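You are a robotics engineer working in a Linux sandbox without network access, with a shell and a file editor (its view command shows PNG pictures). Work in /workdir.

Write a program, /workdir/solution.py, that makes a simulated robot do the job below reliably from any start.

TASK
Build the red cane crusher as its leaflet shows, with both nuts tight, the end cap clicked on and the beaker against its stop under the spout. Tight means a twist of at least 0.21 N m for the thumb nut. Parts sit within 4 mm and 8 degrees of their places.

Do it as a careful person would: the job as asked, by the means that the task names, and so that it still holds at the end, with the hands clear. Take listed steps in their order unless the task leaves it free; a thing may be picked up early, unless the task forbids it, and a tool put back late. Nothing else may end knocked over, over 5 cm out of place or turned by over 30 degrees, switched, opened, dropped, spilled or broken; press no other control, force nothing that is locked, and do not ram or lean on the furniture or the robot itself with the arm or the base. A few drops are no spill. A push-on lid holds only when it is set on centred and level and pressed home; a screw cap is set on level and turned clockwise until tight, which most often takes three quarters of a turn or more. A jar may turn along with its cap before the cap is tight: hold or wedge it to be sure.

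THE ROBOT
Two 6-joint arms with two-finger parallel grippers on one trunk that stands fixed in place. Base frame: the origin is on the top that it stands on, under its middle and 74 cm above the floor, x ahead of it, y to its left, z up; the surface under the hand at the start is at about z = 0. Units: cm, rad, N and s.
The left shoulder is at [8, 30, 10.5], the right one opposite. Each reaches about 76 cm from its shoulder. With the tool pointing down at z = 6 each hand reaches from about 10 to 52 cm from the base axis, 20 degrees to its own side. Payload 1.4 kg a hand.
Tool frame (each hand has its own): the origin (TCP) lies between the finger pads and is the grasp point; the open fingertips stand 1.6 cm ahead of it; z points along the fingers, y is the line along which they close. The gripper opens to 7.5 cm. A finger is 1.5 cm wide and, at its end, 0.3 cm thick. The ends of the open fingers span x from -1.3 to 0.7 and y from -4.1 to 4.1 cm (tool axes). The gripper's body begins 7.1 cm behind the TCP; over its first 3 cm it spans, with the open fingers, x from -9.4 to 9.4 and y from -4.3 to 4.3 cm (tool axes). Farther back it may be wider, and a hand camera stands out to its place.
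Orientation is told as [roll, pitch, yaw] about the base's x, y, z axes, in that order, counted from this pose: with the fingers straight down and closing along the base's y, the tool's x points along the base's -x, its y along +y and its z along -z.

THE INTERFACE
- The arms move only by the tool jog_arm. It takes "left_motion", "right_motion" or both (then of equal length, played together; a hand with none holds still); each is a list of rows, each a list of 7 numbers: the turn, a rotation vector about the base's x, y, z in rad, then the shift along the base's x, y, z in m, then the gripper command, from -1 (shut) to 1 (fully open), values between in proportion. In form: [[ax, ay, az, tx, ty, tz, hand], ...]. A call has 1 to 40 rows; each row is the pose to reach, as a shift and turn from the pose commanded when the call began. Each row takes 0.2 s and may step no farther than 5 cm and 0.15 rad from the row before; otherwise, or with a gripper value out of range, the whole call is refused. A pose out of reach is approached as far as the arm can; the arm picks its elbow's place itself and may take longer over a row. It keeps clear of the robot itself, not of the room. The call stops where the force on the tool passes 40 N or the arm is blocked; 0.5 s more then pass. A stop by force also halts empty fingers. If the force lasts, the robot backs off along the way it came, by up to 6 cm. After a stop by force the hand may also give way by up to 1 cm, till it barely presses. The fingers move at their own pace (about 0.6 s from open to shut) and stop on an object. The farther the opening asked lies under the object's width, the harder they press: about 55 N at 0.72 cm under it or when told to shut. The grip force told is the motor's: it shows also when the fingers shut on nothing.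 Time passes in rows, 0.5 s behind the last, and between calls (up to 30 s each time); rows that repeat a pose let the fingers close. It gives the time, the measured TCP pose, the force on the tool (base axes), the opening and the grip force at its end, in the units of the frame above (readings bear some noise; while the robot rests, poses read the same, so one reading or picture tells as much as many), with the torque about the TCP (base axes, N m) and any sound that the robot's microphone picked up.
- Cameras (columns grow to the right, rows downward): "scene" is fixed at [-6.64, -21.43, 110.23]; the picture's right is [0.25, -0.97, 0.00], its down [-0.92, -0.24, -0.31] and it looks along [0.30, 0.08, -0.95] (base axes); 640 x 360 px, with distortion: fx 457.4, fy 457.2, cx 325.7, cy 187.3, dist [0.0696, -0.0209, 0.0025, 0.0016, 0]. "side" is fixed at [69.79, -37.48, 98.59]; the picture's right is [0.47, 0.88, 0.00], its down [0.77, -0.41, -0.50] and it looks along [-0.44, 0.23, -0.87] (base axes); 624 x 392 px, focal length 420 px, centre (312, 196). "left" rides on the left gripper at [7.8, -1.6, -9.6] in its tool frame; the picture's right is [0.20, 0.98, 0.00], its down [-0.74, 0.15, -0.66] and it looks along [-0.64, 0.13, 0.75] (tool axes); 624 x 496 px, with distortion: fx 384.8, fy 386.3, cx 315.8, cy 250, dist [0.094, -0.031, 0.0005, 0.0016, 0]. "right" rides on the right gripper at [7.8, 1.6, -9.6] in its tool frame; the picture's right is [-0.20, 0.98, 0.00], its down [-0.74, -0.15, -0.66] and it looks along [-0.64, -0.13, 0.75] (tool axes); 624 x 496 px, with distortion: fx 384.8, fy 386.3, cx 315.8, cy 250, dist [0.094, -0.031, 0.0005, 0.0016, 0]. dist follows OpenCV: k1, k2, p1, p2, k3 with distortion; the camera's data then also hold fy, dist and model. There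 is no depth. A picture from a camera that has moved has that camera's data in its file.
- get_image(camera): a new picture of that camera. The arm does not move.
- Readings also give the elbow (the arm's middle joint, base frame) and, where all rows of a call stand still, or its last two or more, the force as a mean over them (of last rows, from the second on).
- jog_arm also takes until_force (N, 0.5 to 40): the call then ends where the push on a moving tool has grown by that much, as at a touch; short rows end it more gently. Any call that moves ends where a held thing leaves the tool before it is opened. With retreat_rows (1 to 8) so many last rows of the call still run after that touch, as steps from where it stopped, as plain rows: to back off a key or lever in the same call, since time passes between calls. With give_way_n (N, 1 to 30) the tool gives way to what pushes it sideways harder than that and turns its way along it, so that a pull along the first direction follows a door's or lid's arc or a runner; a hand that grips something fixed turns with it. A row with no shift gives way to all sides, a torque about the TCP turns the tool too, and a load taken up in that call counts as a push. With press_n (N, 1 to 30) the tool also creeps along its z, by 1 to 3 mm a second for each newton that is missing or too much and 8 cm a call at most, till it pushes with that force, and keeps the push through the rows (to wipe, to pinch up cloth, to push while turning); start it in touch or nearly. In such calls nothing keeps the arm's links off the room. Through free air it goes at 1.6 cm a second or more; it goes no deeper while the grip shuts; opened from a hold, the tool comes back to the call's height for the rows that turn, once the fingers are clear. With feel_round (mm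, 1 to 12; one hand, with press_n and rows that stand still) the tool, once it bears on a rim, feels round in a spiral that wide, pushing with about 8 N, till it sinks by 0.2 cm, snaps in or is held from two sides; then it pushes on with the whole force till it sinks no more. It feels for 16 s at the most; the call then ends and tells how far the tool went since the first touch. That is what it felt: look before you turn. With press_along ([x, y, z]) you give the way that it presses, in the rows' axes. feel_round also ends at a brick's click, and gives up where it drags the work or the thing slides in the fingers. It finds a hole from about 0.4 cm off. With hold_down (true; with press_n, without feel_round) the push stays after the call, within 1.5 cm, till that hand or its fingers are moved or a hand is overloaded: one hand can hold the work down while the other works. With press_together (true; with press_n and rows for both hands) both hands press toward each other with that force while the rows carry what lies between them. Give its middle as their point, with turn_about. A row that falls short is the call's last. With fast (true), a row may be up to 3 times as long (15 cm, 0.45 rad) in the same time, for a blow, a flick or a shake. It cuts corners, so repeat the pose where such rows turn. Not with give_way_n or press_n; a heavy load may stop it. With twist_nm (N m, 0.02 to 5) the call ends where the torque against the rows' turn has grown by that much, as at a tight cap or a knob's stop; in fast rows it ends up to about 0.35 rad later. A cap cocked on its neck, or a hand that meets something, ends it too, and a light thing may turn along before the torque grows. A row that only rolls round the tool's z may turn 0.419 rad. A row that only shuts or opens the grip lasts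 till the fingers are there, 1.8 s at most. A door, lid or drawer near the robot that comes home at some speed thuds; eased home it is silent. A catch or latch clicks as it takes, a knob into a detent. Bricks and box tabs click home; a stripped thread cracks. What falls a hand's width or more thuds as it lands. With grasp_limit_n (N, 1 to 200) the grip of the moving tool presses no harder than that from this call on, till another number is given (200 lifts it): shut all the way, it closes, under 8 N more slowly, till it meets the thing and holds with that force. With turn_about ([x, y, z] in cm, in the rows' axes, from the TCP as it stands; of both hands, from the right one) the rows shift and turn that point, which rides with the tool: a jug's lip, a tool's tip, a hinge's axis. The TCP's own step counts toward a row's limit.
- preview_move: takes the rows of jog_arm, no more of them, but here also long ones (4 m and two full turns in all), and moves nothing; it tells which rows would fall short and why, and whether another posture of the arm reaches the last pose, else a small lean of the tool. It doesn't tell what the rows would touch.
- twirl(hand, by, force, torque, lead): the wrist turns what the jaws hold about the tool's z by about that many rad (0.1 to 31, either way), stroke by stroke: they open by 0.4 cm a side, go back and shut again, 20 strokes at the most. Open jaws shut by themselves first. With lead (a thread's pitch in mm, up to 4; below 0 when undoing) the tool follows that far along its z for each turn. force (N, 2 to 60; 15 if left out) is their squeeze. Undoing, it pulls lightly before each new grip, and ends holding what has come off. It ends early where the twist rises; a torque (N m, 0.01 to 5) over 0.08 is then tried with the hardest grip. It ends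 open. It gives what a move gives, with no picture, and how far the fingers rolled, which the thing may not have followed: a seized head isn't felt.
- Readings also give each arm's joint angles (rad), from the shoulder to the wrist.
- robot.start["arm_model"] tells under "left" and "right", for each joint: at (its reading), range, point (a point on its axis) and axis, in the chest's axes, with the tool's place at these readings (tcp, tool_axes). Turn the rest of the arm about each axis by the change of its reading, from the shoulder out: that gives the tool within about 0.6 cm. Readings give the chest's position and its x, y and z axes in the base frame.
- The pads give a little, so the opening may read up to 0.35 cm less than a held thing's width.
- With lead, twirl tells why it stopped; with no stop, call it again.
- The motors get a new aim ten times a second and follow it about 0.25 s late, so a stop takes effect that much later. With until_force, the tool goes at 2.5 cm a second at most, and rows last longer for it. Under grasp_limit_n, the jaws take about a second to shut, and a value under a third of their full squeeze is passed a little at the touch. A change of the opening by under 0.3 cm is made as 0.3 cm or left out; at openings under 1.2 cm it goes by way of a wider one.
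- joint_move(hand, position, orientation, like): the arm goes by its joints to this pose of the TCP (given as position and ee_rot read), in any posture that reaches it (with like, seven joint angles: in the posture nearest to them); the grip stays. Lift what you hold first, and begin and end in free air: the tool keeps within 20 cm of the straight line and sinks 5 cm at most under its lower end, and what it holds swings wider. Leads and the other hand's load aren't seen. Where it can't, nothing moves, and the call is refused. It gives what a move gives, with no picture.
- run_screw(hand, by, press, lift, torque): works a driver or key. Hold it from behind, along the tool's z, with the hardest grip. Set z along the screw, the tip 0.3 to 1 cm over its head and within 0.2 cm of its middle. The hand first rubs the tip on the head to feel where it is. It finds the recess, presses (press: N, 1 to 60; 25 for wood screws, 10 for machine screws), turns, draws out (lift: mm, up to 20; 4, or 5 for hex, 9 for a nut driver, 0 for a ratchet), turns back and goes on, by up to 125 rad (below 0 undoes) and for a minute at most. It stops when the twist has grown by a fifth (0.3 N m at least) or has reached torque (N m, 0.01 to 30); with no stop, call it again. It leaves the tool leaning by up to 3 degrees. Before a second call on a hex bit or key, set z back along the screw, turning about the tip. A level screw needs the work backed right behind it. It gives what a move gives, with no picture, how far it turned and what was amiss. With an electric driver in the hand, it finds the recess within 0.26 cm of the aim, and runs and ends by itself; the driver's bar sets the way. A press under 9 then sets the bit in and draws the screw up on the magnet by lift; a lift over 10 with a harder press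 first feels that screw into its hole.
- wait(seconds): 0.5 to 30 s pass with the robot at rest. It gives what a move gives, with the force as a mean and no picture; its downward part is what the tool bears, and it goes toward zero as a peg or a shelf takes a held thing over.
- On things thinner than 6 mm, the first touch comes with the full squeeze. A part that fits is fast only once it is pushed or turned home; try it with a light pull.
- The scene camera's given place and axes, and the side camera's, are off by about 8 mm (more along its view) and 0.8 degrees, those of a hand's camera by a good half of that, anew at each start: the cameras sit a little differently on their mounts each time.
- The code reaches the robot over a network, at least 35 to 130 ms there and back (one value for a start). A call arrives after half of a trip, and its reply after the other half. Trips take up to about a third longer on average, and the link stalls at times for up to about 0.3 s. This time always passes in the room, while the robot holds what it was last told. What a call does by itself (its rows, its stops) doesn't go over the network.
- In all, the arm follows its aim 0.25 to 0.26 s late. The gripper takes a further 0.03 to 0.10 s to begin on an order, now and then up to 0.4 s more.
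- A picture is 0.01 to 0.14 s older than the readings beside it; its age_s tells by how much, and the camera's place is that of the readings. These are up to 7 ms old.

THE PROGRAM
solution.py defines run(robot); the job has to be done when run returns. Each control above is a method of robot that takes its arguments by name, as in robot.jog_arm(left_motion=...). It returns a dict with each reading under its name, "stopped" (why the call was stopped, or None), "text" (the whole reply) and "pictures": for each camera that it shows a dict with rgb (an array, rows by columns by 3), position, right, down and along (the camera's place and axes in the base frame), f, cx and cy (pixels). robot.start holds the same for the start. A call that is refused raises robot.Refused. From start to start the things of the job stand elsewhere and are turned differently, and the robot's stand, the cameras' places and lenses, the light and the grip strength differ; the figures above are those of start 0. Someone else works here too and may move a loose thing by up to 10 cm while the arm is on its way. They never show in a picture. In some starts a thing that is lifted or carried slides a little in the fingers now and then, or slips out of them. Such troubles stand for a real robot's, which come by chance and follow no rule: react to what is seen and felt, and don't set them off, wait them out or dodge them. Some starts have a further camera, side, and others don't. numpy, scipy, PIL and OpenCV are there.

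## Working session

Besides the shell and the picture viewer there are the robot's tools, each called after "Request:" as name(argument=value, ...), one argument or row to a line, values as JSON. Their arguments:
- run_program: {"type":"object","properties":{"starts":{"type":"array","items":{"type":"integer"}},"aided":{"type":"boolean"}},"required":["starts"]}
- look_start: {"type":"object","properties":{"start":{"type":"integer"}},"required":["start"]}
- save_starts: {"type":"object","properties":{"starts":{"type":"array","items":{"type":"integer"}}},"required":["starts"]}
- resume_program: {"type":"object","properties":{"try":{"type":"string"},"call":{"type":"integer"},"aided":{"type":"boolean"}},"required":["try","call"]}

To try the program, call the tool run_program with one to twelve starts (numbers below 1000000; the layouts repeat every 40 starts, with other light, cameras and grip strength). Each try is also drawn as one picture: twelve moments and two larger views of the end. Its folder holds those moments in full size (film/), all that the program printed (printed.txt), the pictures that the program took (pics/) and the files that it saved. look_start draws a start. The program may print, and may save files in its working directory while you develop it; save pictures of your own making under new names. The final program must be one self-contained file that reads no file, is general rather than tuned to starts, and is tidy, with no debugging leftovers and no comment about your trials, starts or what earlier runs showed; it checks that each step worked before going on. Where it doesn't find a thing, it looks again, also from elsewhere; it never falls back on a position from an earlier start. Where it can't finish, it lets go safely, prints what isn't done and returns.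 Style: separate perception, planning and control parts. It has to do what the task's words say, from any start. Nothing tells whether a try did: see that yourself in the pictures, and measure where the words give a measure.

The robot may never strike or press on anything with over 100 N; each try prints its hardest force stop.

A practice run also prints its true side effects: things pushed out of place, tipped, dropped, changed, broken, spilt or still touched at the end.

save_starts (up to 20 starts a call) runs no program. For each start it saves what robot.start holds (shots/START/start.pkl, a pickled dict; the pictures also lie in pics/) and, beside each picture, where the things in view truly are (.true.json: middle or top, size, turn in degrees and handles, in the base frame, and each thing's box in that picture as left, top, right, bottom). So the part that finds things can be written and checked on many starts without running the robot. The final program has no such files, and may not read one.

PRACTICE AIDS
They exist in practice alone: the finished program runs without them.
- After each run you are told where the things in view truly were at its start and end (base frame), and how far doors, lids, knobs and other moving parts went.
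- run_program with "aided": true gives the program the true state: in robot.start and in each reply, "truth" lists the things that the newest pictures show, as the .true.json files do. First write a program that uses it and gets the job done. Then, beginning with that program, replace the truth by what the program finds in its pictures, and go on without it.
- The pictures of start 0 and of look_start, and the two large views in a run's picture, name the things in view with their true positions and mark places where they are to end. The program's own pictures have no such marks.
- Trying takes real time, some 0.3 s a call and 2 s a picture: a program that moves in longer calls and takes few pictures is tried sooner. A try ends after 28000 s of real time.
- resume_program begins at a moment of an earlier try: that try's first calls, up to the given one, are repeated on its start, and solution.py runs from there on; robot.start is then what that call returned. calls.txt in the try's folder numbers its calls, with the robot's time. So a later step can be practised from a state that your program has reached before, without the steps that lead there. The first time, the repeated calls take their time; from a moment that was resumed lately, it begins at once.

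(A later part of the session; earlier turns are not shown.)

View /workdir/runs/044_start102/film.png

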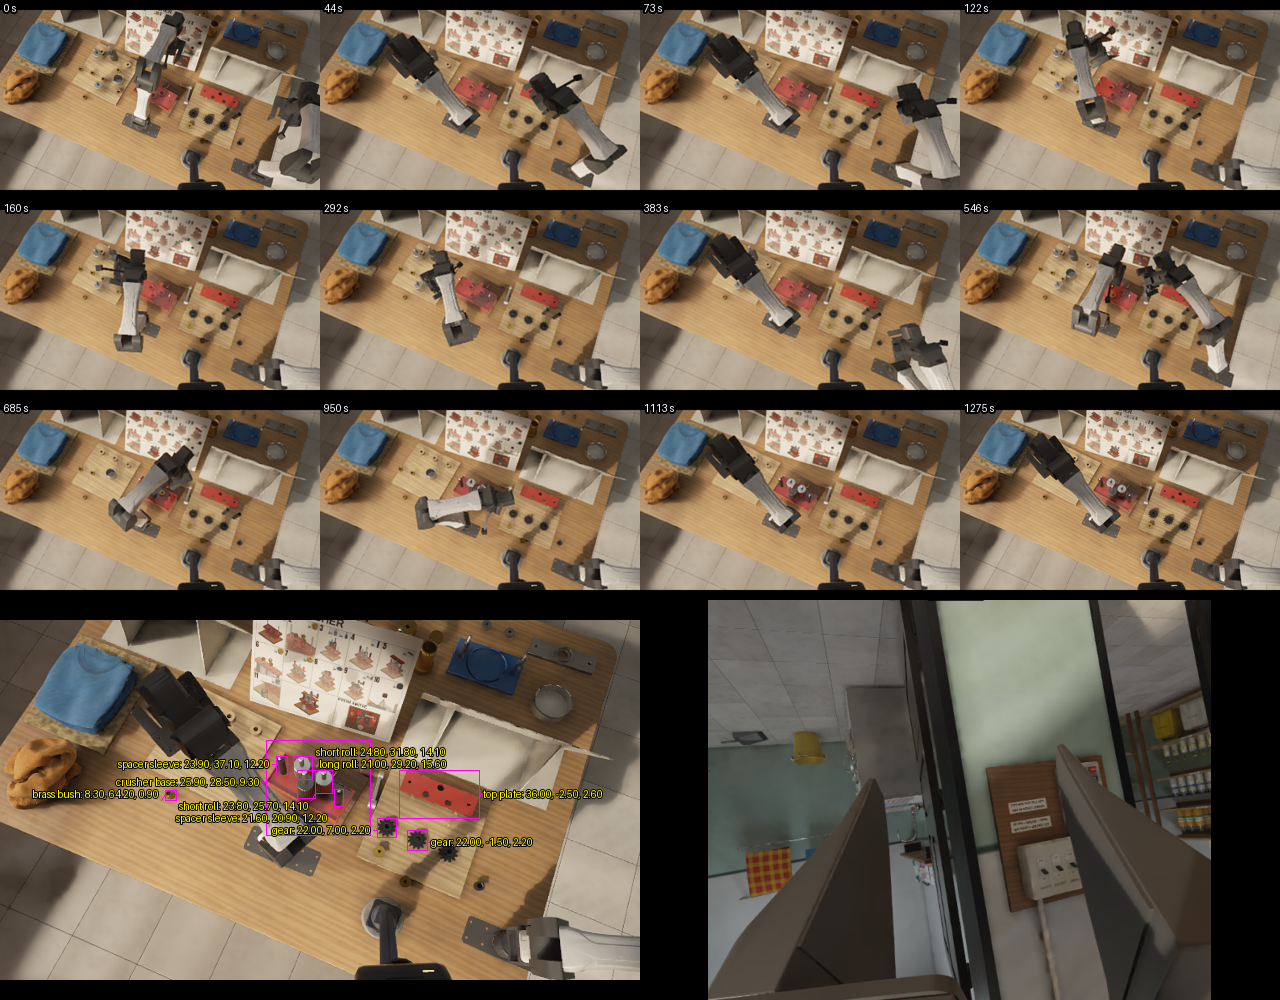

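```bash
cd /workdir && cat dev/devrun.py && cat mk.sh && cat dev/lib.py
```

```text
import sys,pickle,time,os,importlib.util,traceback,glob
LOG=open('log.txt','w')
def devlog(*a):
    if isinstance(a[0],str) and not a[0]: return
    if isinstance(a[0],str) and a[0]=='TROUBLE' and not isinstance(a[1],Trouble): print('TRACE',traceback.format_exc(),file=LOG)
    print(*[np.round(x,2) if isinstance(x,(np.ndarray,float)) else x for x in a],file=LOG,flush=True)
class Spy:
    """counts calls, keeps the metadata of pictures"""
    def __init__(s,r): s.r=r;s.start=r.start;s.Refused=r.Refused;s.n=0;s.last=r.start;s.meta=[];s.drive=None;s.rec=[];s.truth=r.start.get('truth')
    def __getattr__(s,k):
        f=getattr(s.r,k)
        def call(**a):
            r=f(**a);s.n+=1
            if k=='get_image':
                c=a['camera'];s.truth=r.get('truth');s.meta.append(dict(n=s.n,cam=c,lens={x:y for x,y in r['pictures'][c].items() if x!='rgb'},last={x:y for x,y in s.last.items() if x not in('pictures','truth','text','arm_model')},truth=r.get('truth')))
                pickle.dump(s.meta,open('meta.pkl','wb'))
            else:
                s.last=r
                odd=[(x,r[x]) for x in r if not x.startswith(('left_','right_','time_s','text','pictures','truth','chest','head')) and r[x] and 'joints allow' not in x and 'stops so far' not in x and 'stopped in' not in x]
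                if odd: devlog('  !',s.n,k,odd)
            return r
        return call
def which_start(robot):
    p=np.r_[robot.start['left_position'],robot.start['right_position']]
    T=pickle.load(open('/workdir/tmp/startpos.pkl','rb'));return min(T,key=lambda s:norm(T[s]-p))
def unpack_scene(d):
    K={k.name:k for k in COUNTS};S=Scene(Part(BASE,Frame(d['base'],None)),d['wood'] if isinstance(d['wood'],tuple) else tuple(tuple(d['wood'][h]) for h in HANDS))
    S.boards=[(BOARDS[k],Frame(a,None)) for k,a in d['boards']];S.stands=[(STAND,Frame(a@pose((-2.5*(k>0)*('v2' not in d),0,0)),None)) for k,a in enumerate(d['stands'])];S.clutter=[Solid(*c) for c in d['clutter']]
    S.parts=[Part(K[n],Frame(grounded(S,K[n],a),doubt(3*DEG,.2))) for n,a in d['parts']];return S
def dev_setup(robot,H):
    s=which_start(robot);d=pickle.load(open(f'/workdir/tmp/scene{s}.pkl','rb'))
    for h in HANDS:
        t=H.drive.tool(h);az=-SIDE[h]*H.drive.joints(h)[0]
        H.drive.play(h,H.drive.line(h,nudged(t,np.r_[-0.45*heading(az+np.pi/2),-2,0,13]),step=2))
    for h in HANDS: H.arms[h].values=d['values'][h].copy()
    H.scene=unpack_scene(d);H.unseen=[];H.floor=0.;devlog('start',s,os.getcwd());return s
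NPIC=[0]
def snap(outlines,part):
    """drawn outlines, one panel a picture"""
    ims=[];name=part.kind.name[:3];centre=part.middle() if part.kind in(PLATE,CRANK) else part.frame.world()[:3,3];half=max(4.5,min(12,1.2*part.kind.shape.size))
    for p in dict.fromkeys(o.picture for o in outlines):
        if centre is None: c,k=p.size/2,1.
        else: c,dep=p.project(centre);k=250/(half*p.focal[0]/dep)
        A=np.array([[-k,0,250+k*c[0]],[0,-k,250+k*c[1]]]);im=cv2.warpAffine((255*(p.rgb[:,:,::-1]/255.)**0.8).astype(np.uint8),A,(500,500),flags=cv2.INTER_CUBIC)
        for o in outlines:
            if o.picture is p and len(o.rows):
                for x in o.lay()[1]@A[:,:2].T+A[:,2]: cv2.circle(im,tuple(np.round(x*16).astype(int)),11,(255,255,0),-1,cv2.LINE_AA,4)
        ims.append(im)
    NPIC[0]+=1;devlog('  v%03d'%NPIC[0]);ims and cv2.imwrite('v%03d_%s.jpg'%(NPIC[0],name),np.hstack(ims))
REC=[]
def record(drive):
    play=drive.play
    def logged(hand,*a,**k):
        r=play(hand,*a,**k);R=drive.readings
        REC.append(dict(hand=hand,aim=drive.aim[hand].copy(),read=drive.read(hand),f=R[hand+'_ft_force'],m=R[hand+'_moment'],load=drive.load[hand],stop=r,t=R['time_s']));pickle.dump(REC,open('rec.pkl','wb'));return r
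    drive.play=logged
def save_state(W,robot,tag):
    """checkpoint for resume_program"""
    S=W.scene;d=W.drive
    part=lambda p:(p.kind.name,p.frame.at,p.frame.cov,SEATS.index(p.seat) if p.seat else None)
    st=dict(v2=1,values={h:W.arms[h].values for h in HANDS},base=S.base.frame.at,wood=S.wood,boards=[(1 if len(sh.fine)>1 else -1,f.at) for sh,f in S.boards],stands=[f.at for _,f in S.stands],clutter=[(c.at,c.half,c.round) for c in S.clutter],parts=[],
        full=[part(p) for p in S.parts],held={h:part(p) for h,p in W.held.items()},drive={k:getattr(d,k) for k in('aim','lead','push','asked','load','wish','readings','lenses')},more={k:getattr(W,k) for k in('done',) if hasattr(W,k)})
    st['drive']['readings']={k:v for k,v in d.readings.items() if k not in('pictures','truth','arm_model')}
    pickle.dump(st,open('ck_%03d_%s.pkl'%(robot.n,tag),'wb'));devlog('== checkpoint',robot.n,tag,'t=%.0f cpu=%.0f'%(d.readings['time_s'],time.process_time()))
def resume(robot,f):
    st=pickle.load(open(glob.glob('/workdir/runs/'+f+'*.pkl')[0],'rb'));K={k.name:k for k in COUNTS}
    robot.start=dict(st['drive']['readings'],pictures=st['drive']['lenses']);robot.last=robot.start;robot.n=int(f.split('ck_')[1][:3]);W=Builder(robot);S=W.scene=unpack_scene(st)
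    for h in HANDS: W.arms[h].values=st['values'][h]
    W.unseen=[];W.floor=0.;vars(W.drive).update(st['drive']);vars(W).update(st['more'])
    S.parts=[Part(K[n],Frame(a,c,S.base.frame if k is not None else None),None if k is None else SEATS[k]) for n,a,c,k in st['full']]
    W.held={h:Part(K[n],Frame(a,c,Frame(W.drive.tool(h)@W.arms[h].mount(),None))) for h,(n,a,c,k) in st['held'].items()};return W

def dump_scene(W,f):
    S=W.scene
    pickle.dump(dict(v2=1,values={h:W.arms[h].values for h in HANDS},base=S.base.frame.at,wood=S.wood,boards=[(1 if len(sh.fine)>1 else -1,fr.at) for sh,fr in S.boards],stands=[fr.at for _,fr in S.stands],clutter=[(c.at,c.half,c.round) for c in S.clutter],parts=[(p.kind.name,p.frame.at) for p in S.parts]),open(f,'wb'))
def full(robot,ck=None,last=20):
    robot=Spy(robot);t0=time.time();W=resume(robot,ck) if ck else Builder(robot);end='done'
    try:
        if not ck: W.survey();dump_scene(W,'scene.pkl');devlog('missing',[k.name for k in W.scene.missing()]);save_state(W,robot,'b')
        if not W.done: W.place_base()
        for seat in SEATS[W.done:last]:
            save_state(W,robot,'s%02d'%W.done);devlog('real %.0f'%(time.time()-t0));W.persist(seat);W.done+=1
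    except Trouble as e: end=str(e)
    except Exception as e: devlog(traceback.format_exc());end=repr(e)
    save_state(W,robot,'end')
    try: W.leave()
    except Exception as e: devlog(traceback.format_exc())
    LOG.flush();T=sum('TROUBLE' in l for l in open('log.txt'))
    print(W.done,end,'' if W.aligned else 'NOT ALIGNED','| %d troubles, %d pics, real %.0f cpu %.0f sim %.0f'%(T,len(robot.meta),time.time()-t0,time.process_time(),W.drive.readings['time_s']))
#!/bin/bash
# mk.sh FILE : dev build; the sources, the dev driver and FILE in one file
cd /workdir
(echo "import os;os.environ['OMP_NUM_THREADS']='1';os.environ['OPENBLAS_NUM_THREADS']='1'"; cat src/*.py; echo; cat dev/devrun.py; echo "log=devlog;cv2.setNumThreads(1);np.set_printoptions(precision=2,suppress=True,linewidth=200)"; cat $1) > solution.py
python3 -m py_compile solution.py
import sys,pickle,glob,time,os
os.environ['OMP_NUM_THREADS']='1'
sys.path.insert(0,'/workdir');sys.path.insert(0,'/workdir/tmp')
from mont import mont
from truth import truth
exec(compile(''.join(open(f).read() for f in sorted(glob.glob('/workdir/src/*.py'))),'/workdir/tmp/all.py','exec'))
open('/workdir/tmp/all.py','w').write(''.join(open(f).read() for f in sorted(glob.glob('/workdir/src/*.py'))))
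cv2.setNumThreads(1)
np.set_printoptions(precision=2,suppress=True,linewidth=170)
NOM={h:Arm(h) for h in HANDS}
def rpy(e): return Rotation.from_euler('xyz',e).as_matrix()@TOOL_DOWN
def old(run):
    out=[]
    for f in sorted(glob.glob(f'/workdir/runs/{run}/p*.pkl')):
        d=pickle.load(open(f,'rb'))
        if d['cam'] in HANDS and d['tag']!='grip':
            L=d['last'];d['q']={h:NOM[h].joints_for(pose(L[h+'_position'],rpy(L[h+'_ee_rot']))) for h in HANDS};d['shot']=d['r']['pictures'][d['cam']];out.append(d)
    return out
def oldpic(d,M,cov=doubt(.12*DEG,.05)):
    h=d['cam'];B=[M[k].balls(M[k].true_joints(d['q'][k]),hand_balls(k,d['last'][k+'_opening'])) for k in HANDS]
    return Picture(d['shot'],h,d['q'][h],Frame(M[h].camera(d['q'][h])[0],cov),B)
def models(): return {h:Arm(h) for h in HANDS}
def showm(M):
    for h in HANDS: v=M[h].values;print('  ',h,'off',v[:6]/DEG,'sag',v[6:12]/DEG,'mount',v[12:15]/DEG,v[15:18],'foot',v[18:21]/DEG,v[21:])
def loadK(s):
    D=old(f'005_start{s}')+(old(f'008_start{s}') if s!=22 else [])
    a,b,cams,sup,*_=pickle.load(open(f'/workdir/tmp/K{s}.pkl','rb'));M=models();M['left'].values=a;M['right'].values=b
    P=[oldpic(d,M) for d in D]
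    for p,c,n in zip(P,cams,sup):
        if n>60: p.frame.at=c;p.frame.cov=doubt(.05*DEG,.03)
        p.n=n
    return P,M
def tri(obs):
    A=0;b=0
    for p,px in obs:
        r=unit(p.frame.at[:3,:3]@np.r_[p.slopes([px])[0],1]);m=np.eye(3)-np.outer(r,r);A=A+m;b=b+m@p.eye()
    x=np.linalg.solve(A,b);return x,max(norm(p.project(x)[0]-px) for p,px in obs)
def draw(o,size=300,pad=1.15,mark=True,r=12):
    pts,px,n,w=o.lay();c=(px.min(0)+px.max(0))/2;half=max(12,(px.max(0)-px.min(0)).max()/2*pad);k=size/2/half
    M=np.array([[-k,0,size/2+k*c[0]],[0,-k,size/2+k*c[1]]]);im=cv2.warpAffine((255*(o.picture.rgb[:,:,::-1]/255.)**0.8).astype(np.uint8),M,(size,size),flags=cv2.INTER_CUBIC)
    if mark:
        for p in px@M[:,:2].T+M[:,2]: cv2.circle(im,tuple(np.round(p*16).astype(int)),r,(255,255,0),-1,cv2.LINE_AA,4)
    return im

def survey(run,M=None):
    """pictures of a dev run, as the program would have them"""
    M=M or models();P=[]
    meta=pickle.load(open(f'/workdir/runs/{run}/meta.pkl','rb'));files=sorted(glob.glob(f'/workdir/runs/{run}/keep/*.png'));files=[f for f in files if not os.path.basename(f).startswith('000')]
    assert len(files)==len(meta),(len(files),len(meta))
    for m,f in zip(meta,files):
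        L=m['last'];q={h:NOM[h].joints_for(pose(L[h+'_position'],rpy(L[h+'_ee_rot']))) for h in HANDS}
        d=dict(cam=m['cam'],last=L,q=q,shot=dict(m['lens'],rgb=cv2.imread(f)[:,:,::-1].copy()))
        P.append(oldpic(d,M));P[-1].d=d
    return P,M
def sheet(P,cols=6,scale=.42,out='/workdir/tmp/a.png'):
    ims=[]
    for k,p in enumerate(P):
        im=np.ascontiguousarray((p if isinstance(p,np.ndarray) else p.rgb)[::-1,::-1,::-1]);cv2.putText(im,str(k),(5,45),0,1.6,(0,255,255),3);ims.append(im)
    mont(ims,cols,out,scale)
def calib(run):
    """survey pictures with their (cached) unanchored calibration"""
    P,M=survey(run);f=f'/workdir/tmp/U{run}.pkl'
    if not os.path.exists(f):
        C=Calibration(M,P);pickle.dump((M['left'].values,M['right'].values,{k:v for k,v in vars(C).items() if k not in('arms','pictures')}),open(f,'wb'));return P,M,C
    M['left'].values,M['right'].values,v=pickle.load(open(f,'rb'));C=Calibration.__new__(Calibration);vars(C).update(v,arms=M,pictures=P);C._place_cameras();return P,M,C
def reball(P,M):
    for p in P: p.place_robot([M[k].balls(M[k].true_joints(p.d['q'][k]),hand_balls(k,p.d['last'][k+'_opening'])) for k in HANDS])
def tbase(s):
    b=[t for t in truth(s%40) if t['name']=='crusher base'][0];return b['centre'][:2],b['yaw']
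def anchored(s):
    run=f'012_start{s}';P,M=survey(run)
    M['left'].values,M['right'].values,v,b=pickle.load(open(f'/workdir/tmp/A{run}.pkl','rb'));C=Calibration.__new__(Calibration);vars(C).update(v,arms=M,pictures=P);C._place_cameras();reball(P,M);return P,M,C,b
def gauge(s,b):
    c,y=tbase(s);return b@inverse(pose((*c,0))@spin(y*DEG))
def crops(P,x,n=3,half=9,size=380):
    x=np.array(x,float);c=[p for p in P if p.shows(x+np.array([[0,0,0],[2,2,0],[-2,-2,0],[2,-2,0],[-2,2,0]]),15).all()];c.sort(key=lambda p:norm(p.eye()-x));out=[]
    for p in c[:n]:
        px,d=p.project(x);k=size/2/(half*p.focal[0]/d)
        out.append(cv2.warpAffine((255*(p.rgb[:,:,::-1]/255.)**0.8).astype(np.uint8),np.array([[-k,0,size/2+k*px[0]],[0,-k,size/2+k*px[1]]]),(size,size),flags=cv2.INTER_CUBIC))
    return out+[np.zeros((size,size,3),np.uint8)]*(n-len(out))
TN={'brass bush':BUSH,'short roll':SHORT_ROLL,'long roll':LONG_ROLL,'spacer sleeve':SLEEVE,'top plate':PLATE,'gear':GEAR,'juice beaker':BEAKER,'thumb nut':NUT,'crank':CRANK,'end cap':CAP}
def unpack_scene(d):
    K={k.name:k for k in COUNTS};S=Scene(Part(BASE,Frame(d['base'],None)),d['wood'] if isinstance(d['wood'],tuple) else tuple(tuple(d['wood'][h]) for h in HANDS))
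    S.boards=[(BOARDS[k],Frame(a,None)) for k,a in d['boards']];S.stands=[(STAND,Frame(a@pose((-2.5*(k>0)*('v2' not in d),0,0)),None)) for k,a in enumerate(d['stands'])];S.clutter=[Solid(*c) for c in d['clutter']]
    S.parts=[Part(K[n],Frame(grounded(S,K[n],a),doubt(3*DEG,.2))) for n,a in d['parts']];return S
def run_truth(run):
    T={}
    for m in pickle.load(open(f'/workdir/runs/{run}/meta.pkl','rb')):
        for t in m['truth'] or []: T.setdefault((t['name'],tuple(np.round(t['centre']))),t)
    return list(T.values())
def compare(s,S,T):
    G=gauge(s,S.base.frame.at);bad=[];seen=set()
    for t in T:
        k=TN.get(t['name'])
        if k:
            c=carry(G,t['centre']);c=[(norm(p.middle()-c),np.arccos(.999999*p.frame.at[2,2])/DEG,i) for i,p in enumerate(S.parts) if p.kind is k]
            e,tl,i=min(c) if c else (99,0,-1);seen.add(i)
            if e>.8 or abs(tl-t['tilt'])>8: bad.append(f"{t['name']}@{t['centre']}/{t['tilt']:.0f}: {e:.1f},{tl:.0f}")
    return bad,[f'{p.kind.name}@{p.middle().round()}' for i,p in enumerate(S.parts) if i not in seen]
def stage1(run,n=45):
    """far pictures (calibrated), later pictures, scene without parts"""
    f=f'/workdir/tmp/F{run}.pkl';d=pickle.load(open(f'/workdir/runs/{run}/scene.pkl','rb'))
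    P,M=survey(run)
    if not os.path.exists(f):
        C=Calibration(M,P[:n]);reball(P[:n],M);S=unpack_scene(d);B=Part(BASE,Frame(find_base(P[:n]),None));C.anchor([B],(20,10,5,3,3,3,3,3,3,2.5,2.5,2))
        G=B.frame.at@inverse(S.base.frame.at);L=[Part(p.kind,Frame(G@p.frame.at,None)) for p in S.parts if p.kind is not GEAR and abs(p.frame.at[2,2])>.9999]
        C.anchor([B]+L,(3,3,2.5,2,1.6));G=S.base.frame.at@inverse(B.frame.at)
        pickle.dump([G@p.frame.at for p in P[:n]],open(f,'wb'))
    for h in HANDS: M[h].values=d['values'][h]
    for p in P: p.frame.at=M[p.hand].camera(p.read)[0];p.frame.cov=doubt(.2*DEG,.08)
    reball(P,M)
    for p,c in zip(P,pickle.load(open(f,'rb'))): p.frame.at=c;p.frame.cov=None
    S=unpack_scene(d);S.found,S.parts=S.parts,[];return P[:n],P[n:],S,M
def runpic(run,n,values,load={}):
    """a run's picture by call number, placed by calibrated arms"""
    meta=pickle.load(open(f'/workdir/runs/{run}/meta.pkl','rb'));files=sorted(glob.glob(f'/workdir/runs/{run}/keep/*.png'),key=lambda f:int(os.path.basename(f).split('_')[0]))[-len(meta):]
    k=[m['n'] for m in meta].index(n);m=meta[k];L=m['last'];M=models()
    for h in HANDS: M[h].values=values[h]
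    rd={h:NOM[h].joints_for(pose(L[h+'_position'],rpy(L[h+'_ee_rot']))) for h in HANDS};q={h:M[h].true_joints(rd[h],load.get(h,0)) for h in HANDS};h=m['cam']
    p=Picture(dict(m['lens'],rgb=cv2.imread(files[k])[:,:,::-1].copy()),h,rd[h],Frame(M[h].tool(q[h])@M[h].mount(),doubt(.2*DEG,.08)),[M[k].balls(q[k],hand_balls(k,L[k+'_opening'])) for k in HANDS])
    p.cams={k:M[k].tool(q[k])@M[k].mount() for k in HANDS};return p
def runall(run,lo=0,hi=10**6,fixed=True):
    """scene after the survey and the pictures between two calls"""
    d=pickle.load(open(f'/workdir/runs/{run}/scene.pkl','rb'));S=unpack_scene(d)
    ns=[m['n'] for m in pickle.load(open(f'/workdir/runs/{run}/meta.pkl','rb')) if lo<=m['n']<=hi];P=[]
    for n in ns:
        p=runpic(run,n,d['values']);p.n=n;P.append(p)
    return S,P
def truth_in(run,S,name):
    s=int(run.split('start')[1])%40;G=gauge(s,S.base.frame.at)
    return [(carry(G,t['centre']),t['tilt'],t['yaw']) for t in pickle.load(open(f'/workdir/runs/{run}/meta.pkl','rb')) and run_truth(run) if name in t['name']]
def ck_scene(f):
    """scene and arm values of a checkpoint"""
    st=pickle.load(open(glob.glob('/workdir/runs/'+f+'*.pkl')[0],'rb'));K={k.name:k for k in COUNTS};S=unpack_scene(st)
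    S.parts=[Part(K[n],Frame(a,c,S.base.frame if k is not None else None),None if k is None else SEATS[k]) for n,a,c,k in st['full']];return S,st['values']
def pics45(run,n=45):
    meta=pickle.load(open(f'/workdir/runs/{run}/meta.pkl','rb'));files=sorted(glob.glob(f'/workdir/runs/{run}/keep/*.png'),key=lambda f:int(os.path.basename(f).split('_')[0]))[-len(meta):]
    M=models();P=[]
    for m,f in list(zip(meta,files))[:n]:
        L=m['last'];q={h:NOM[h].joints_for(pose(L[h+'_position'],rpy(L[h+'_ee_rot']))) for h in HANDS}
        d=dict(cam=m['cam'],last=L,q=q,shot=dict(m['lens'],rgb=cv2.imread(f)[:,:,::-1].copy()));P.append(oldpic(d,M,doubt(.2*DEG,.08)));P[-1].d=d;P[-1].n=m['n']
    return P,M
def loadG(run):
    """calibrated survey pictures and the scene without parts (tmp/q6.py)"""
    d=pickle.load(open(f'/workdir/tmp/H{run}.pkl','rb'));P,M=pics45(run)
    for h in HANDS: M[h].values=d['values'][h]
    for p in P: p.frame.at=M[p.hand].camera(p.read)[0]
    reball(P,M)
    for p,c in zip(P,d['cams']): p.frame.at=c;p.frame.cov=None
    return unpack_scene(d),P,M
```

```bash
cd /workdir && cat runs/044_start102/pics/006_right.json; echo; head -c 900 runs/044_start102/calls.txt; echo; wc -l runs/044_start10*/calls.txt; cat src/l_build.py
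```

```text
{"position": [31.33, -35.72, 41.88], "right": [-0.7579, -0.3973, -0.5175], "down": [-0.6159, 0.6974, 0.3664], "along": [0.2153, 0.5965, -0.7732], "f": 384.8, "cx": 315.8, "cy": 250.0, "fy": 386.3, "dist": [0.094, -0.031, 0.0005, 0.0016, 0], "model": "radial", "age_s": 0.019}
1 2.0 s jog_arm
2 4.0 s jog_arm
3 7.5 s jog_arm
4 12.3 s jog_arm
5 12.4 s get_image
6 15.8 s jog_arm
7 15.8 s get_image
8 21.2 s jog_arm
9 21.3 s get_image
10 24.5 s jog_arm
11 24.6 s get_image
12 28.9 s jog_arm
13 29.0 s get_image
14 30.8 s jog_arm
15 30.8 s get_image
16 32.6 s jog_arm
17 32.7 s get_image
18 37.5 s jog_arm
19 37.5 s get_image
20 40.3 s jog_arm
21 40.4 s get_image
22 44.0 s jog_arm
23 44.1 s get_image
24 46.1 s jog_arm
25 46.2 s get_image
26 50.4 s jog_arm
27 50.4 s get_image
28 52.8 s jog_arm
29 52.9 s get_image
30 54.1 s jog_arm
31 54.1 s get_image
32 58.3 s jog_arm
33 58.4 s get_image
34 62.8 s jog_arm
35 62.8 s get_image
36 65.0 s jog_arm
37 65.1 s get_image
38 69.9 s jog_arm
39 70.0 s get_image
40 72.8 s jog_arm
41 72.8 s get_image
42 80.9 s jog_arm
43 80.9 s get_image
44 83.3 s jog_arm
45 83.4 s get_image
46 85.6 s jog_arm
47 85.6 s get_image
48 87.0 s jog_arm
49 8
  1030 runs/044_start100/calls.txt
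  1146 runs/044_start101/calls.txt
   559 runs/044_start102/calls.txt
  1139 runs/044_start103/calls.txt
  1798 runs/044_start104/calls.txt
  1015 runs/044_start105/calls.txt
   974 runs/044_start106/calls.txt
  1209 runs/044_start107/calls.txt
  1067 runs/044_start108/calls.txt
  1777 runs/044_start109/calls.txt
 11714 total


# ======================================================================================================================
# Control: the job
# ======================================================================================================================

class Builder(Worker):
    """Works through the leaflet's steps, checks each, and sets right what goes wrong."""

    def __init__(self, robot):
        super().__init__(robot)
        self.done, self.leg, self.misses = 0, None, 0
        self.turns_left, self.aligned = 8, False

    def build(self):
        self.survey()
        self.place_base()
        for seat in SEATS:
            self.persist(seat)
            self.done += 1

    def place_base(self):
        """Shifts the base a little if the beaker's place on it is out of both hands' reach."""
        home = self.scene.base.frame.at[:3, 3].copy()
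        for _ in range(3):
            goal = place_for_base(self.arms, self.scene, home)
            if norm((goal - self.scene.base.frame.at)[:3, 3]) < 0.5:
                return
            with contextlib.suppress(*SETBACKS):
                self.slide_base(goal)
            self.recover(SEATS[0])

    def slide_base(self, goal):
        """Draws the base along the table by one of its sockets, as if by a soft spring that is stretched by and by."""
        drive, base, start = self.drive, self.scene.base, self.scene.base.frame.at
        length, way = norm((goal - start)[:2, 3]), unit((goal - start)[:3, 3] * [1, 1, 0])
        leg = Handling(self.arms, self.scene, base).guiding_leg([start, goal], way)
        log("SLIDE", leg.hand, length * way, (start @ leg.hold)[:3, 2])
        self.close_on(leg)
        hand, grasp, gone = leg.hand, drive.tool(leg.hand), 0.0
        try:
            for stretch in np.arange(2, 16, 0.3):
                drive.push[hand] = min(1.7 * (stretch - gone), 17) * way + 4 * Z
                stopped = drive.play(hand, [self.arms[hand].joints_for(shifted(grasp, (gone + 0.1) * way))] * 2)
                gone = (drive.tool(hand) - grasp)[:3, 3] @ way
                log("slide", drive.push[hand] @ way, step_between(grasp, drive.tool(hand)) * [57, 57, 57, 1, 1, 1], drive.readings[hand + "_ft_force"])
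                if stopped or gone > length + 0.1:
                    break
        finally:
            base.frame = Frame(shifted(base.frame.at, gone * way), None)
            drive.relax(hand)
            drive.fingers(hand, min(drive.opening(hand) + 1.2, FULL_OPENING))
        self.withdraw(hand)
        find_base_again(self.scene, self.view(base, (38, 52), 5))

    def persist(self, seat, patience=15):
        """Does a seat's step, again and again if need be."""
        while True:
            try:
                self.complete(seat)
                break
            except SETBACKS as trouble:
                log("TROUBLE", trouble)
                patience -= 5 if isinstance(trouble, Lost) else 1
                if patience <= 0:
                    raise
                self.recover(seat)
        for arm in self.arms.values():
            arm.start_afresh()

    def complete(self, seat):
        if seat.kind is CAP and not self.scene.fitted(CRANK_SEAT):
            self.complete(CRANK_SEAT)
        self.fill(seat)
        part = self.scene.fitted(seat)
        if seat.kind is NUT:
            Screwing(self, part).tighten()
        if seat.kind in (CRANK, CAP):
            self.align_crank()
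        if seat.kind is CAP and not self.drive.snapped():
            part.loosen(part.frame.world())
            raise Trouble("the end cap is not clicked on")

    def fill(self, seat):
        """Gets a part into a seat, by way of the table where no one hold will do."""
        for _ in range(7):
            if self.scene.fitted(seat):
                return
            if not self.held:
                leg = self.choose_leg(seat)
                log("LEG", SEATS.index(seat), leg.part.kind.name, leg.hand, leg.part.middle(), np.arctan2(-leg.hold[2, 0], -leg.hold[2, 2]) / DEG, leg.grip.point, leg.rest is not None, leg.drag, leg.effort)
                self.leg, self.misses = leg, 0
                self.pick(leg)
            (hand, part), = self.held.items()
            if part.kind is not seat.kind:
                self.put_aside(hand)
            elif self.leg.drag is not None:
                self.let_go(hand)
                self.withdraw(hand)
            elif self.misses % 3 == 2 or self.leg.grip.slack:
                self.put_aside(hand)
            elif self.leg.rest:
                self.put(hand, [self.leg.rest])
            elif self.leg.then:
                log("PASS", self.leg.then.hand, self.leg.then.grip.point, np.arctan2(-self.leg.then.hold[2, 0], -self.leg.then.hold[2, 2]) / DEG)
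                self.hand_over(self.leg.then)
                self.leg, self.misses = self.leg.then, 0
            else:
                Fitting(self, hand, seat).insert()
                self.confirm(part)
        raise Trouble(f"the {seat.kind.name} does not get to its seat")

    def choose_leg(self, seat):
        """The first leg towards a seat. If there is none, one of the parts for it is to be looked at afresh; if that
        does not help, the arms may come nearer to the robot's body, from which the robot itself keeps them."""
        self.retrieve(seat.kind)
        for part in [part for part in self.scene.parts if part.absences > 1 and not part.seat]:
            log("ABSENT", part.kind.name, part.middle())
            self.forget(part)
            self.retrieve(part.kind)
        try:
            return plan_leg(self.arms, self.scene, seat)
        except Trouble:
            for part in self.scene.loose(seat.kind)[:1]:
                self.forget(part)
                for arm in self.arms.values():
                    arm.shy[BODY] = max(arm.shy[BODY] - 0.6 * (self.misses > 1), -1.2)
            raise

    def confirm(self, part):
        """Checks that a part sits in its seat. If it does not, it counts as loose or as lost."""
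        scene, seat = self.scene, part.seat

        def look_closely():
            self.check_base()
            part.sit(seat, scene.base)
            return find_in_seat(scene, part, self.view(part, (17, 28), 3))

        at = None if part.kind is PLATE else find_in_seat(scene, part, [self.picture(hand) for hand in HANDS])
        if at is None or not sits_well(seat, at):
            at = look_closely()
        if at is None:
            self.forget(part)
            self.retrieve(part.kind)
            if part.kind not in scene.missing():
                raise Trouble(f"the {part.kind.name} has fallen from its seat")
            scene.parts.append(part)
            at = look_closely()
        if at is None:
            self.forget(part)
            raise Lost(f"the {part.kind.name} is not to be seen in its seat")
        part.loosen(scene.base.frame.at @ at)
        if not sits_well(seat, at):
            raise Trouble(f"the {part.kind.name} does not sit well")
        part.sit(seat, scene.base, 0.25)

    def look_in(self, seat):
        """Looks whether a part that has gone astray has fallen into its seat."""
        scene, part = self.scene, Part(seat.kind, Frame(self.scene.base.frame.at, None))
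        part.sit(seat, scene.base)
        scene.parts.append(part)
        try:
            at = find_in_seat(scene, part, self.view(part, (17, 28), 3), 0.55)
        finally:
            scene.parts.remove(part)
        if at is not None:
            scene.parts.append(part)
            self.last_seen = None
            self.confirm(part)

    def align_crank(self):
        """Turns the crank if it does not point as the leaflet shows."""
        scene, crank = self.scene, self.scene.fitted(CRANK_SEAT)
        while True:
            at, seat = find_in_seat(scene, crank, self.view(crank, (22, 34))), crank.seat
            self.aligned = at is not None and abs(yaw_of(at)) < 3.5 * DEG
            if self.aligned or not self.turns_left:
                return
            self.turns_left -= 1
            if at is not None:
                turn = np.clip(-yaw_of(at), -0.8, 0.8)
                turns = turn_about(carry(scene.base.frame.at, seat.place), rot_about(Z, np.linspace(0, turn, 12)))
                leg = Handling(self.arms, scene, crank).guiding_leg(turns[[0, 6, -1]] @ crank.frame.world())
                log("TURN", turn / DEG, leg.hand, leg.grip.point)
                self.take(leg)
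                try:
                    self.drive.play(leg.hand, self.arms[leg.hand].joints_for(turns @ self.drive.tool(leg.hand)))
                finally:
                    self.let_go(leg.hand).sit(seat, scene.base, 0.5)
                self.withdraw(leg.hand)

    def recover(self, seat):
        """Takes stock after a step that failed."""
        if self.tried:
            self.arms[self.tried[0]].failed_in.append(self.tried[1])
        self.tried, self.misses, self.floor = None, self.misses + 1, 0.0
        for hand in HANDS:
            with contextlib.suppress(*SETBACKS):
                if hand in self.held and not self.holds(hand):
                    self.forget(self.let_go(hand))
                self.withdraw(hand)
        with contextlib.suppress(*SETBACKS):
            self.check_base()
            if seat.kind in self.scene.missing() and not (self.held or self.scene.fitted(seat)):
                self.look_in(seat)
            if seat.kind is CAP and self.scene.fitted(CRANK_SEAT) and not self.scene.fitted(seat):
                self.confirm(self.scene.fitted(CRANK_SEAT))

    def leave(self):
        """Sets down what is held and takes the hands clear."""
        for hand in HANDS * 4:
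            with contextlib.suppress(*SETBACKS):
                if hand in self.held and not self.holds(hand):
                    self.forget(self.let_go(hand))
                if hand in self.held:
                    self.put_aside(hand)
            with contextlib.suppress(*SETBACKS):
                self.park(hand)


def run(robot):
    builder = Builder(robot)
    try:
        builder.build()
    except SETBACKS as trouble:
        print(f"Stopped: {trouble}. Not done:", ", ".join(seat.kind.name for seat in SEATS[builder.done:]))
    else:
        if not builder.aligned:
            print("Not done: the crank is not seen to point as the leaflet shows.")
    finally:
        builder.leave()
```

View /workdir/runs/044_start107/film.png

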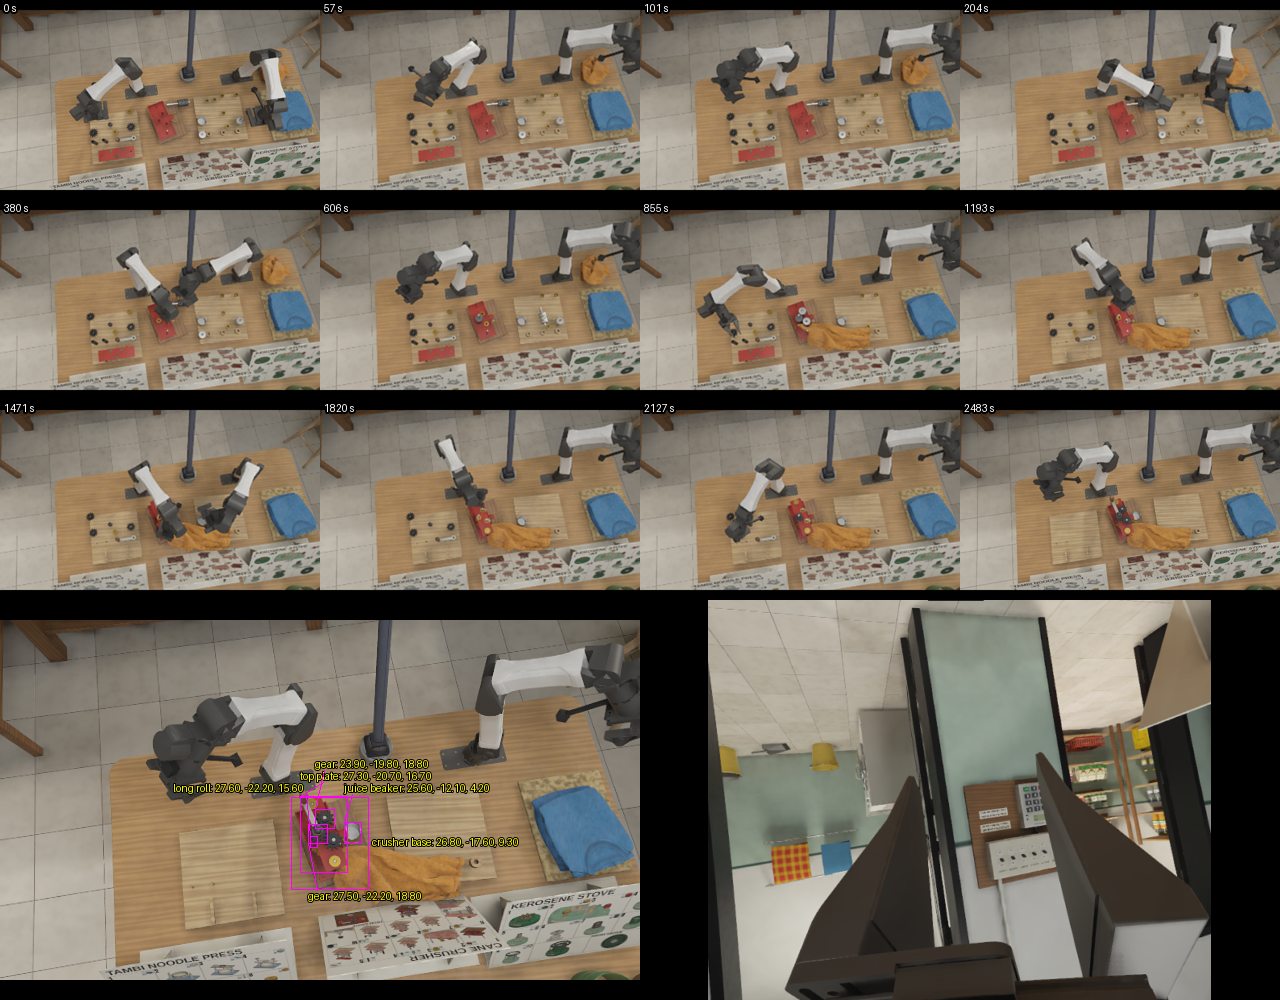

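```bash
cd /workdir && awk '$2>=560 && $2<=860' runs/044_start107/calls.txt | awk '{printf "%s:%s:%s ", $1,$2,substr($4,1,3)}' ; echo; ls runs/044_start107/pics | grep png | tr '\n' ' ' | cut -c1-4000
```

```text
240:562.1:jog 241:562.1:get 242:562.3:get 243:570.7:jog 244:582.2:jog 245:585.0:jog 246:586.5:jog 247:588.1:jog 248:589.0:jog 249:590.8:jog 250:592.2:jog 251:595.3:jog 252:597.3:jog 253:605.9:jog 254:607.0:jog 255:608.0:jog 256:612.3:jog 257:612.4:get 258:617.2:jog 259:617.2:get 260:622.2:jog 261:622.2:get 262:630.0:jog 263:630.1:get 264:631.5:jog 265:631.5:get 266:632.6:jog 267:634.0:jog 268:635.1:jog 269:635.1:get 270:644.6:jog 271:646.5:jog 272:647.2:get 273:649.0:jog 274:650.0:jog 275:650.9:jog 276:653.1:jog 277:655.2:jog 278:655.2:get 279:655.3:get 280:666.9:jog 281:668.2:jog 282:668.3:get 283:669.8:jog 284:669.8:get 285:670.8:jog 286:672.2:jog 287:673.3:jog 288:673.4:get 289:676.3:jog 290:684.9:jog 291:686.0:jog 292:692.5:jog 293:692.6:get 294:694.2:jog 295:700.5:jog 296:700.6:get 297:700.8:get 298:704.2:jog 299:704.3:get 300:708.9:jog 301:708.9:get 302:709.1:get 303:718.6:jog 304:724.4:jog 305:726.5:jog 306:728.5:jog 307:737.0:jog 308:739.6:jog 309:740.6:jog 310:741.9:jog 311:744.3:jog 312:748.9:jog 313:748.9:get 314:753.0:jog 315:753.0:get 316:755.7:jog 317:755.7:get 318:760.8:jog 319:760.9:get 320:767.7:jog 321:768.6:jog 322:768.7:get 323:773.1:jog 324:773.2:get 325:777.2:jog 326:777.2:get 327:779.2:jog 328:782.7:jog 329:782.8:get 330:794.5:jog 331:794.5:get 332:795.9:jog 333:795.9:get 334:796.9:jog 335:798.5:jog 336:799.8:jog 337:799.9:get 338:808.5:jog 339:819.0:jog 340:822.8:jog 341:824.7:jog 342:832.9:jog 343:832.9:get 344:833.0:get 345:834.9:jog 346:835.8:jog 347:836.8:jog 348:838.1:jog 349:840.0:jog 350:840.0:get 351:840.1:get 352:848.2:jog 353:855.5:jog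 354:857.4:jog 355:857.5:get 356:858.9:jog 357:858.9:get 358:859.9:jog 
000_left.png 000_right.png 000_scene.png 000_side.png 007_right.png 009_right.png 012_right.png 014_right.png 017_right.png 019_right.png 021_right.png 024_right.png 026_right.png 029_right.png 032_right.png 035_right.png 038_right.png 040_right.png 042_right.png 045_right.png 047_right.png 050_right.png 052_right.png 054_right.png 057_right.png 059_right.png 062_right.png 067_left.png 069_left.png 071_left.png 074_left.png 076_left.png 079_left.png 081_left.png 083_left.png 086_left.png 088_left.png 090_left.png 093_left.png 095_left.png 097_left.png 100_left.png 1019_right.png 1025_right.png 102_left.png 1031_right.png 1037_right.png 1048_right.png 104_left.png 1050_right.png 1054_right.png 1058_right.png 1059_left.png 1067_left.png 1068_right.png 1071_right.png 1073_right.png 1077_right.png 107_left.png 1085_right.png 1087_right.png 1089_right.png 1091_right.png 1093_right.png 1095_right.png 1097_right.png 1099_right.png 109_left.png 1101_right.png 1103_right.png 1107_right.png 1111_right.png 1112_left.png 1115_right.png 1116_left.png 111_left.png 1122_left.png 1123_right.png 1126_right.png 1128_right.png 1132_right.png 1137_right.png 1138_left.png 113_left.png 1141_right.png 1142_left.png 1145_right.png 1146_left.png 1151_left.png 1152_right.png 1155_right.png 1157_right.png 115_left.png 1161_right.png 1166_right.png 1167_left.png 1174_left.png 1175_right.png 1179_left.png 1181_left.png 1183_right.png 1185_right.png 1189_right.png 118_right.png 1194_right.png 1195_left.png 1208_left.png 1209_right.png 120_right.png 1213_right.png 1215_right.png 1219_right.png 1221_right.png 122_right.png 1231_right.png 1235_right.png 1239_right.png 1241_right.png 1245_right.png 1251_right.png 1252_left.png 1256_right.png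 1257_left.png 125_right.png 1260_right.png 1261_left.png 1267_left.png 1268_right.png 127_right.png 129_right.png 132_left.png 134_left.png 136_left.png 139_right.png 141_right.png 143_right.png 146_right.png 148_right.png 150_right.png 153_right.png 155_right.png 159_right.png 165_right.png 166_left.png 172_left.png 173_right.png 178_right.png 180_right.png 184_right.png 189_right.png 190_left.png 196_left.png 197_right.png 202_right.png 204_right.png 208_right.png 213_right.png 214_left.png 221_left.png 222_right.png 225_left.png 227_left.png 231_left.png 236_left.png 242_left.png 243_right.png 249_right.png 251_right.png 255_right.png 259_left.png 261_left.png 262_right.png 269_right.png 275_left.png 277_left.png 278_right.png 295_left.png 297_left.png 299_left.png 301_left.png 303_left.png 307_left.png 311_left.png 317_left.png 318_right.png 321_left.png 323_left.png 327_left.png 333_right.png 336_right.png 337_left.png 339_right.png 341_right.png 342_left.png 354_right.png 356_right.png 358_right.png 360_right.png 364_right.png 366_left.png 368_left.png 371_left.png 373_left.png 375_left.png 379_left.png 386_left.png 387_right.png 393_left.png 394_right.png 399_right.png 401_right.png 405_right.png 409_right.png 410_left.png 413_right.png 414_left.png 417_right.png 418_left.png 430_left.png 431_right.png 434_right.png 436_right.png 440_right.png 445_right.png 446_left.png 457_left.png 458_right.png 462_right.png 464_right.png 468_right.png 473_left.png 475_left.png 476_right.png 478_left.png 480_left.png 481_right.png 494_right.png 496_right.png 499_right.png 501_right.png 503_right.png 507_right.png 513_right.png 514_left.png 518_right.png 519_left.png 522_right.png 523_left.png 525_right.png 526_left.png 528_right.png 529_left.png 532_right.png 533_left.png 536_right.png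 537_left.png 544_right.png 546_right.png 548_right.png 550_right.png 553_right.png 555_right.png 557_right.png 561_right.png 567_right.png 568_left.png 578_left.png 579_right.png 582_right.png 584_right.png 588_right.png 593_right.png 594_left.png 602_left.png 603_right.png 607_right.png 609_right.png 613_right.png 618_right.png 619_left.png 628_left.png 629_right.png 633_right.png 635_right.png 639_right.png 643_right.png 644_left.png 650_left.png 
```

```bash
cd /workdir && cat > dev/fp.py <<'E'
# pictures of a final run by file number range: dev/fp.py RUN lo hi [step] [scale] [cols]
import sys,glob,os,json,cv2,numpy as np
sys.path.insert(0,'/workdir')
from mont import mont
run,lo,hi=sys.argv[1],int(sys.argv[2]),int(sys.argv[3]);step=int(sys.argv[4]) if len(sys.argv)>4 else 1
sc=float(sys.argv[5]) if len(sys.argv)>5 else .4;cols=int(sys.argv[6]) if len(sys.argv)>6 else 6
F=sorted(glob.glob(f'/workdir/runs/{run}/pics/*.png'),key=lambda f:int(os.path.basename(f).split('_')[0]))
F=[f for f in F if lo<=int(os.path.basename(f).split('_')[0])<=hi][::step];ims=[]
for f in F:
    im=np.ascontiguousarray(cv2.imread(f)[::-1,::-1]);j=json.load(open(f[:-3]+'json'))
    cv2.putText(im,os.path.basename(f)[:-4]+' '+str(np.round(j['position']).astype(int)),(5,40),0,1.2,(0,255,255),3);ims.append(im)
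mont(ims,cols,'/workdir/tmp/a.png',sc)
E
python3 dev/fp.py 044_start107 274 380 1 0.4 6
```

```text
(no output)
```

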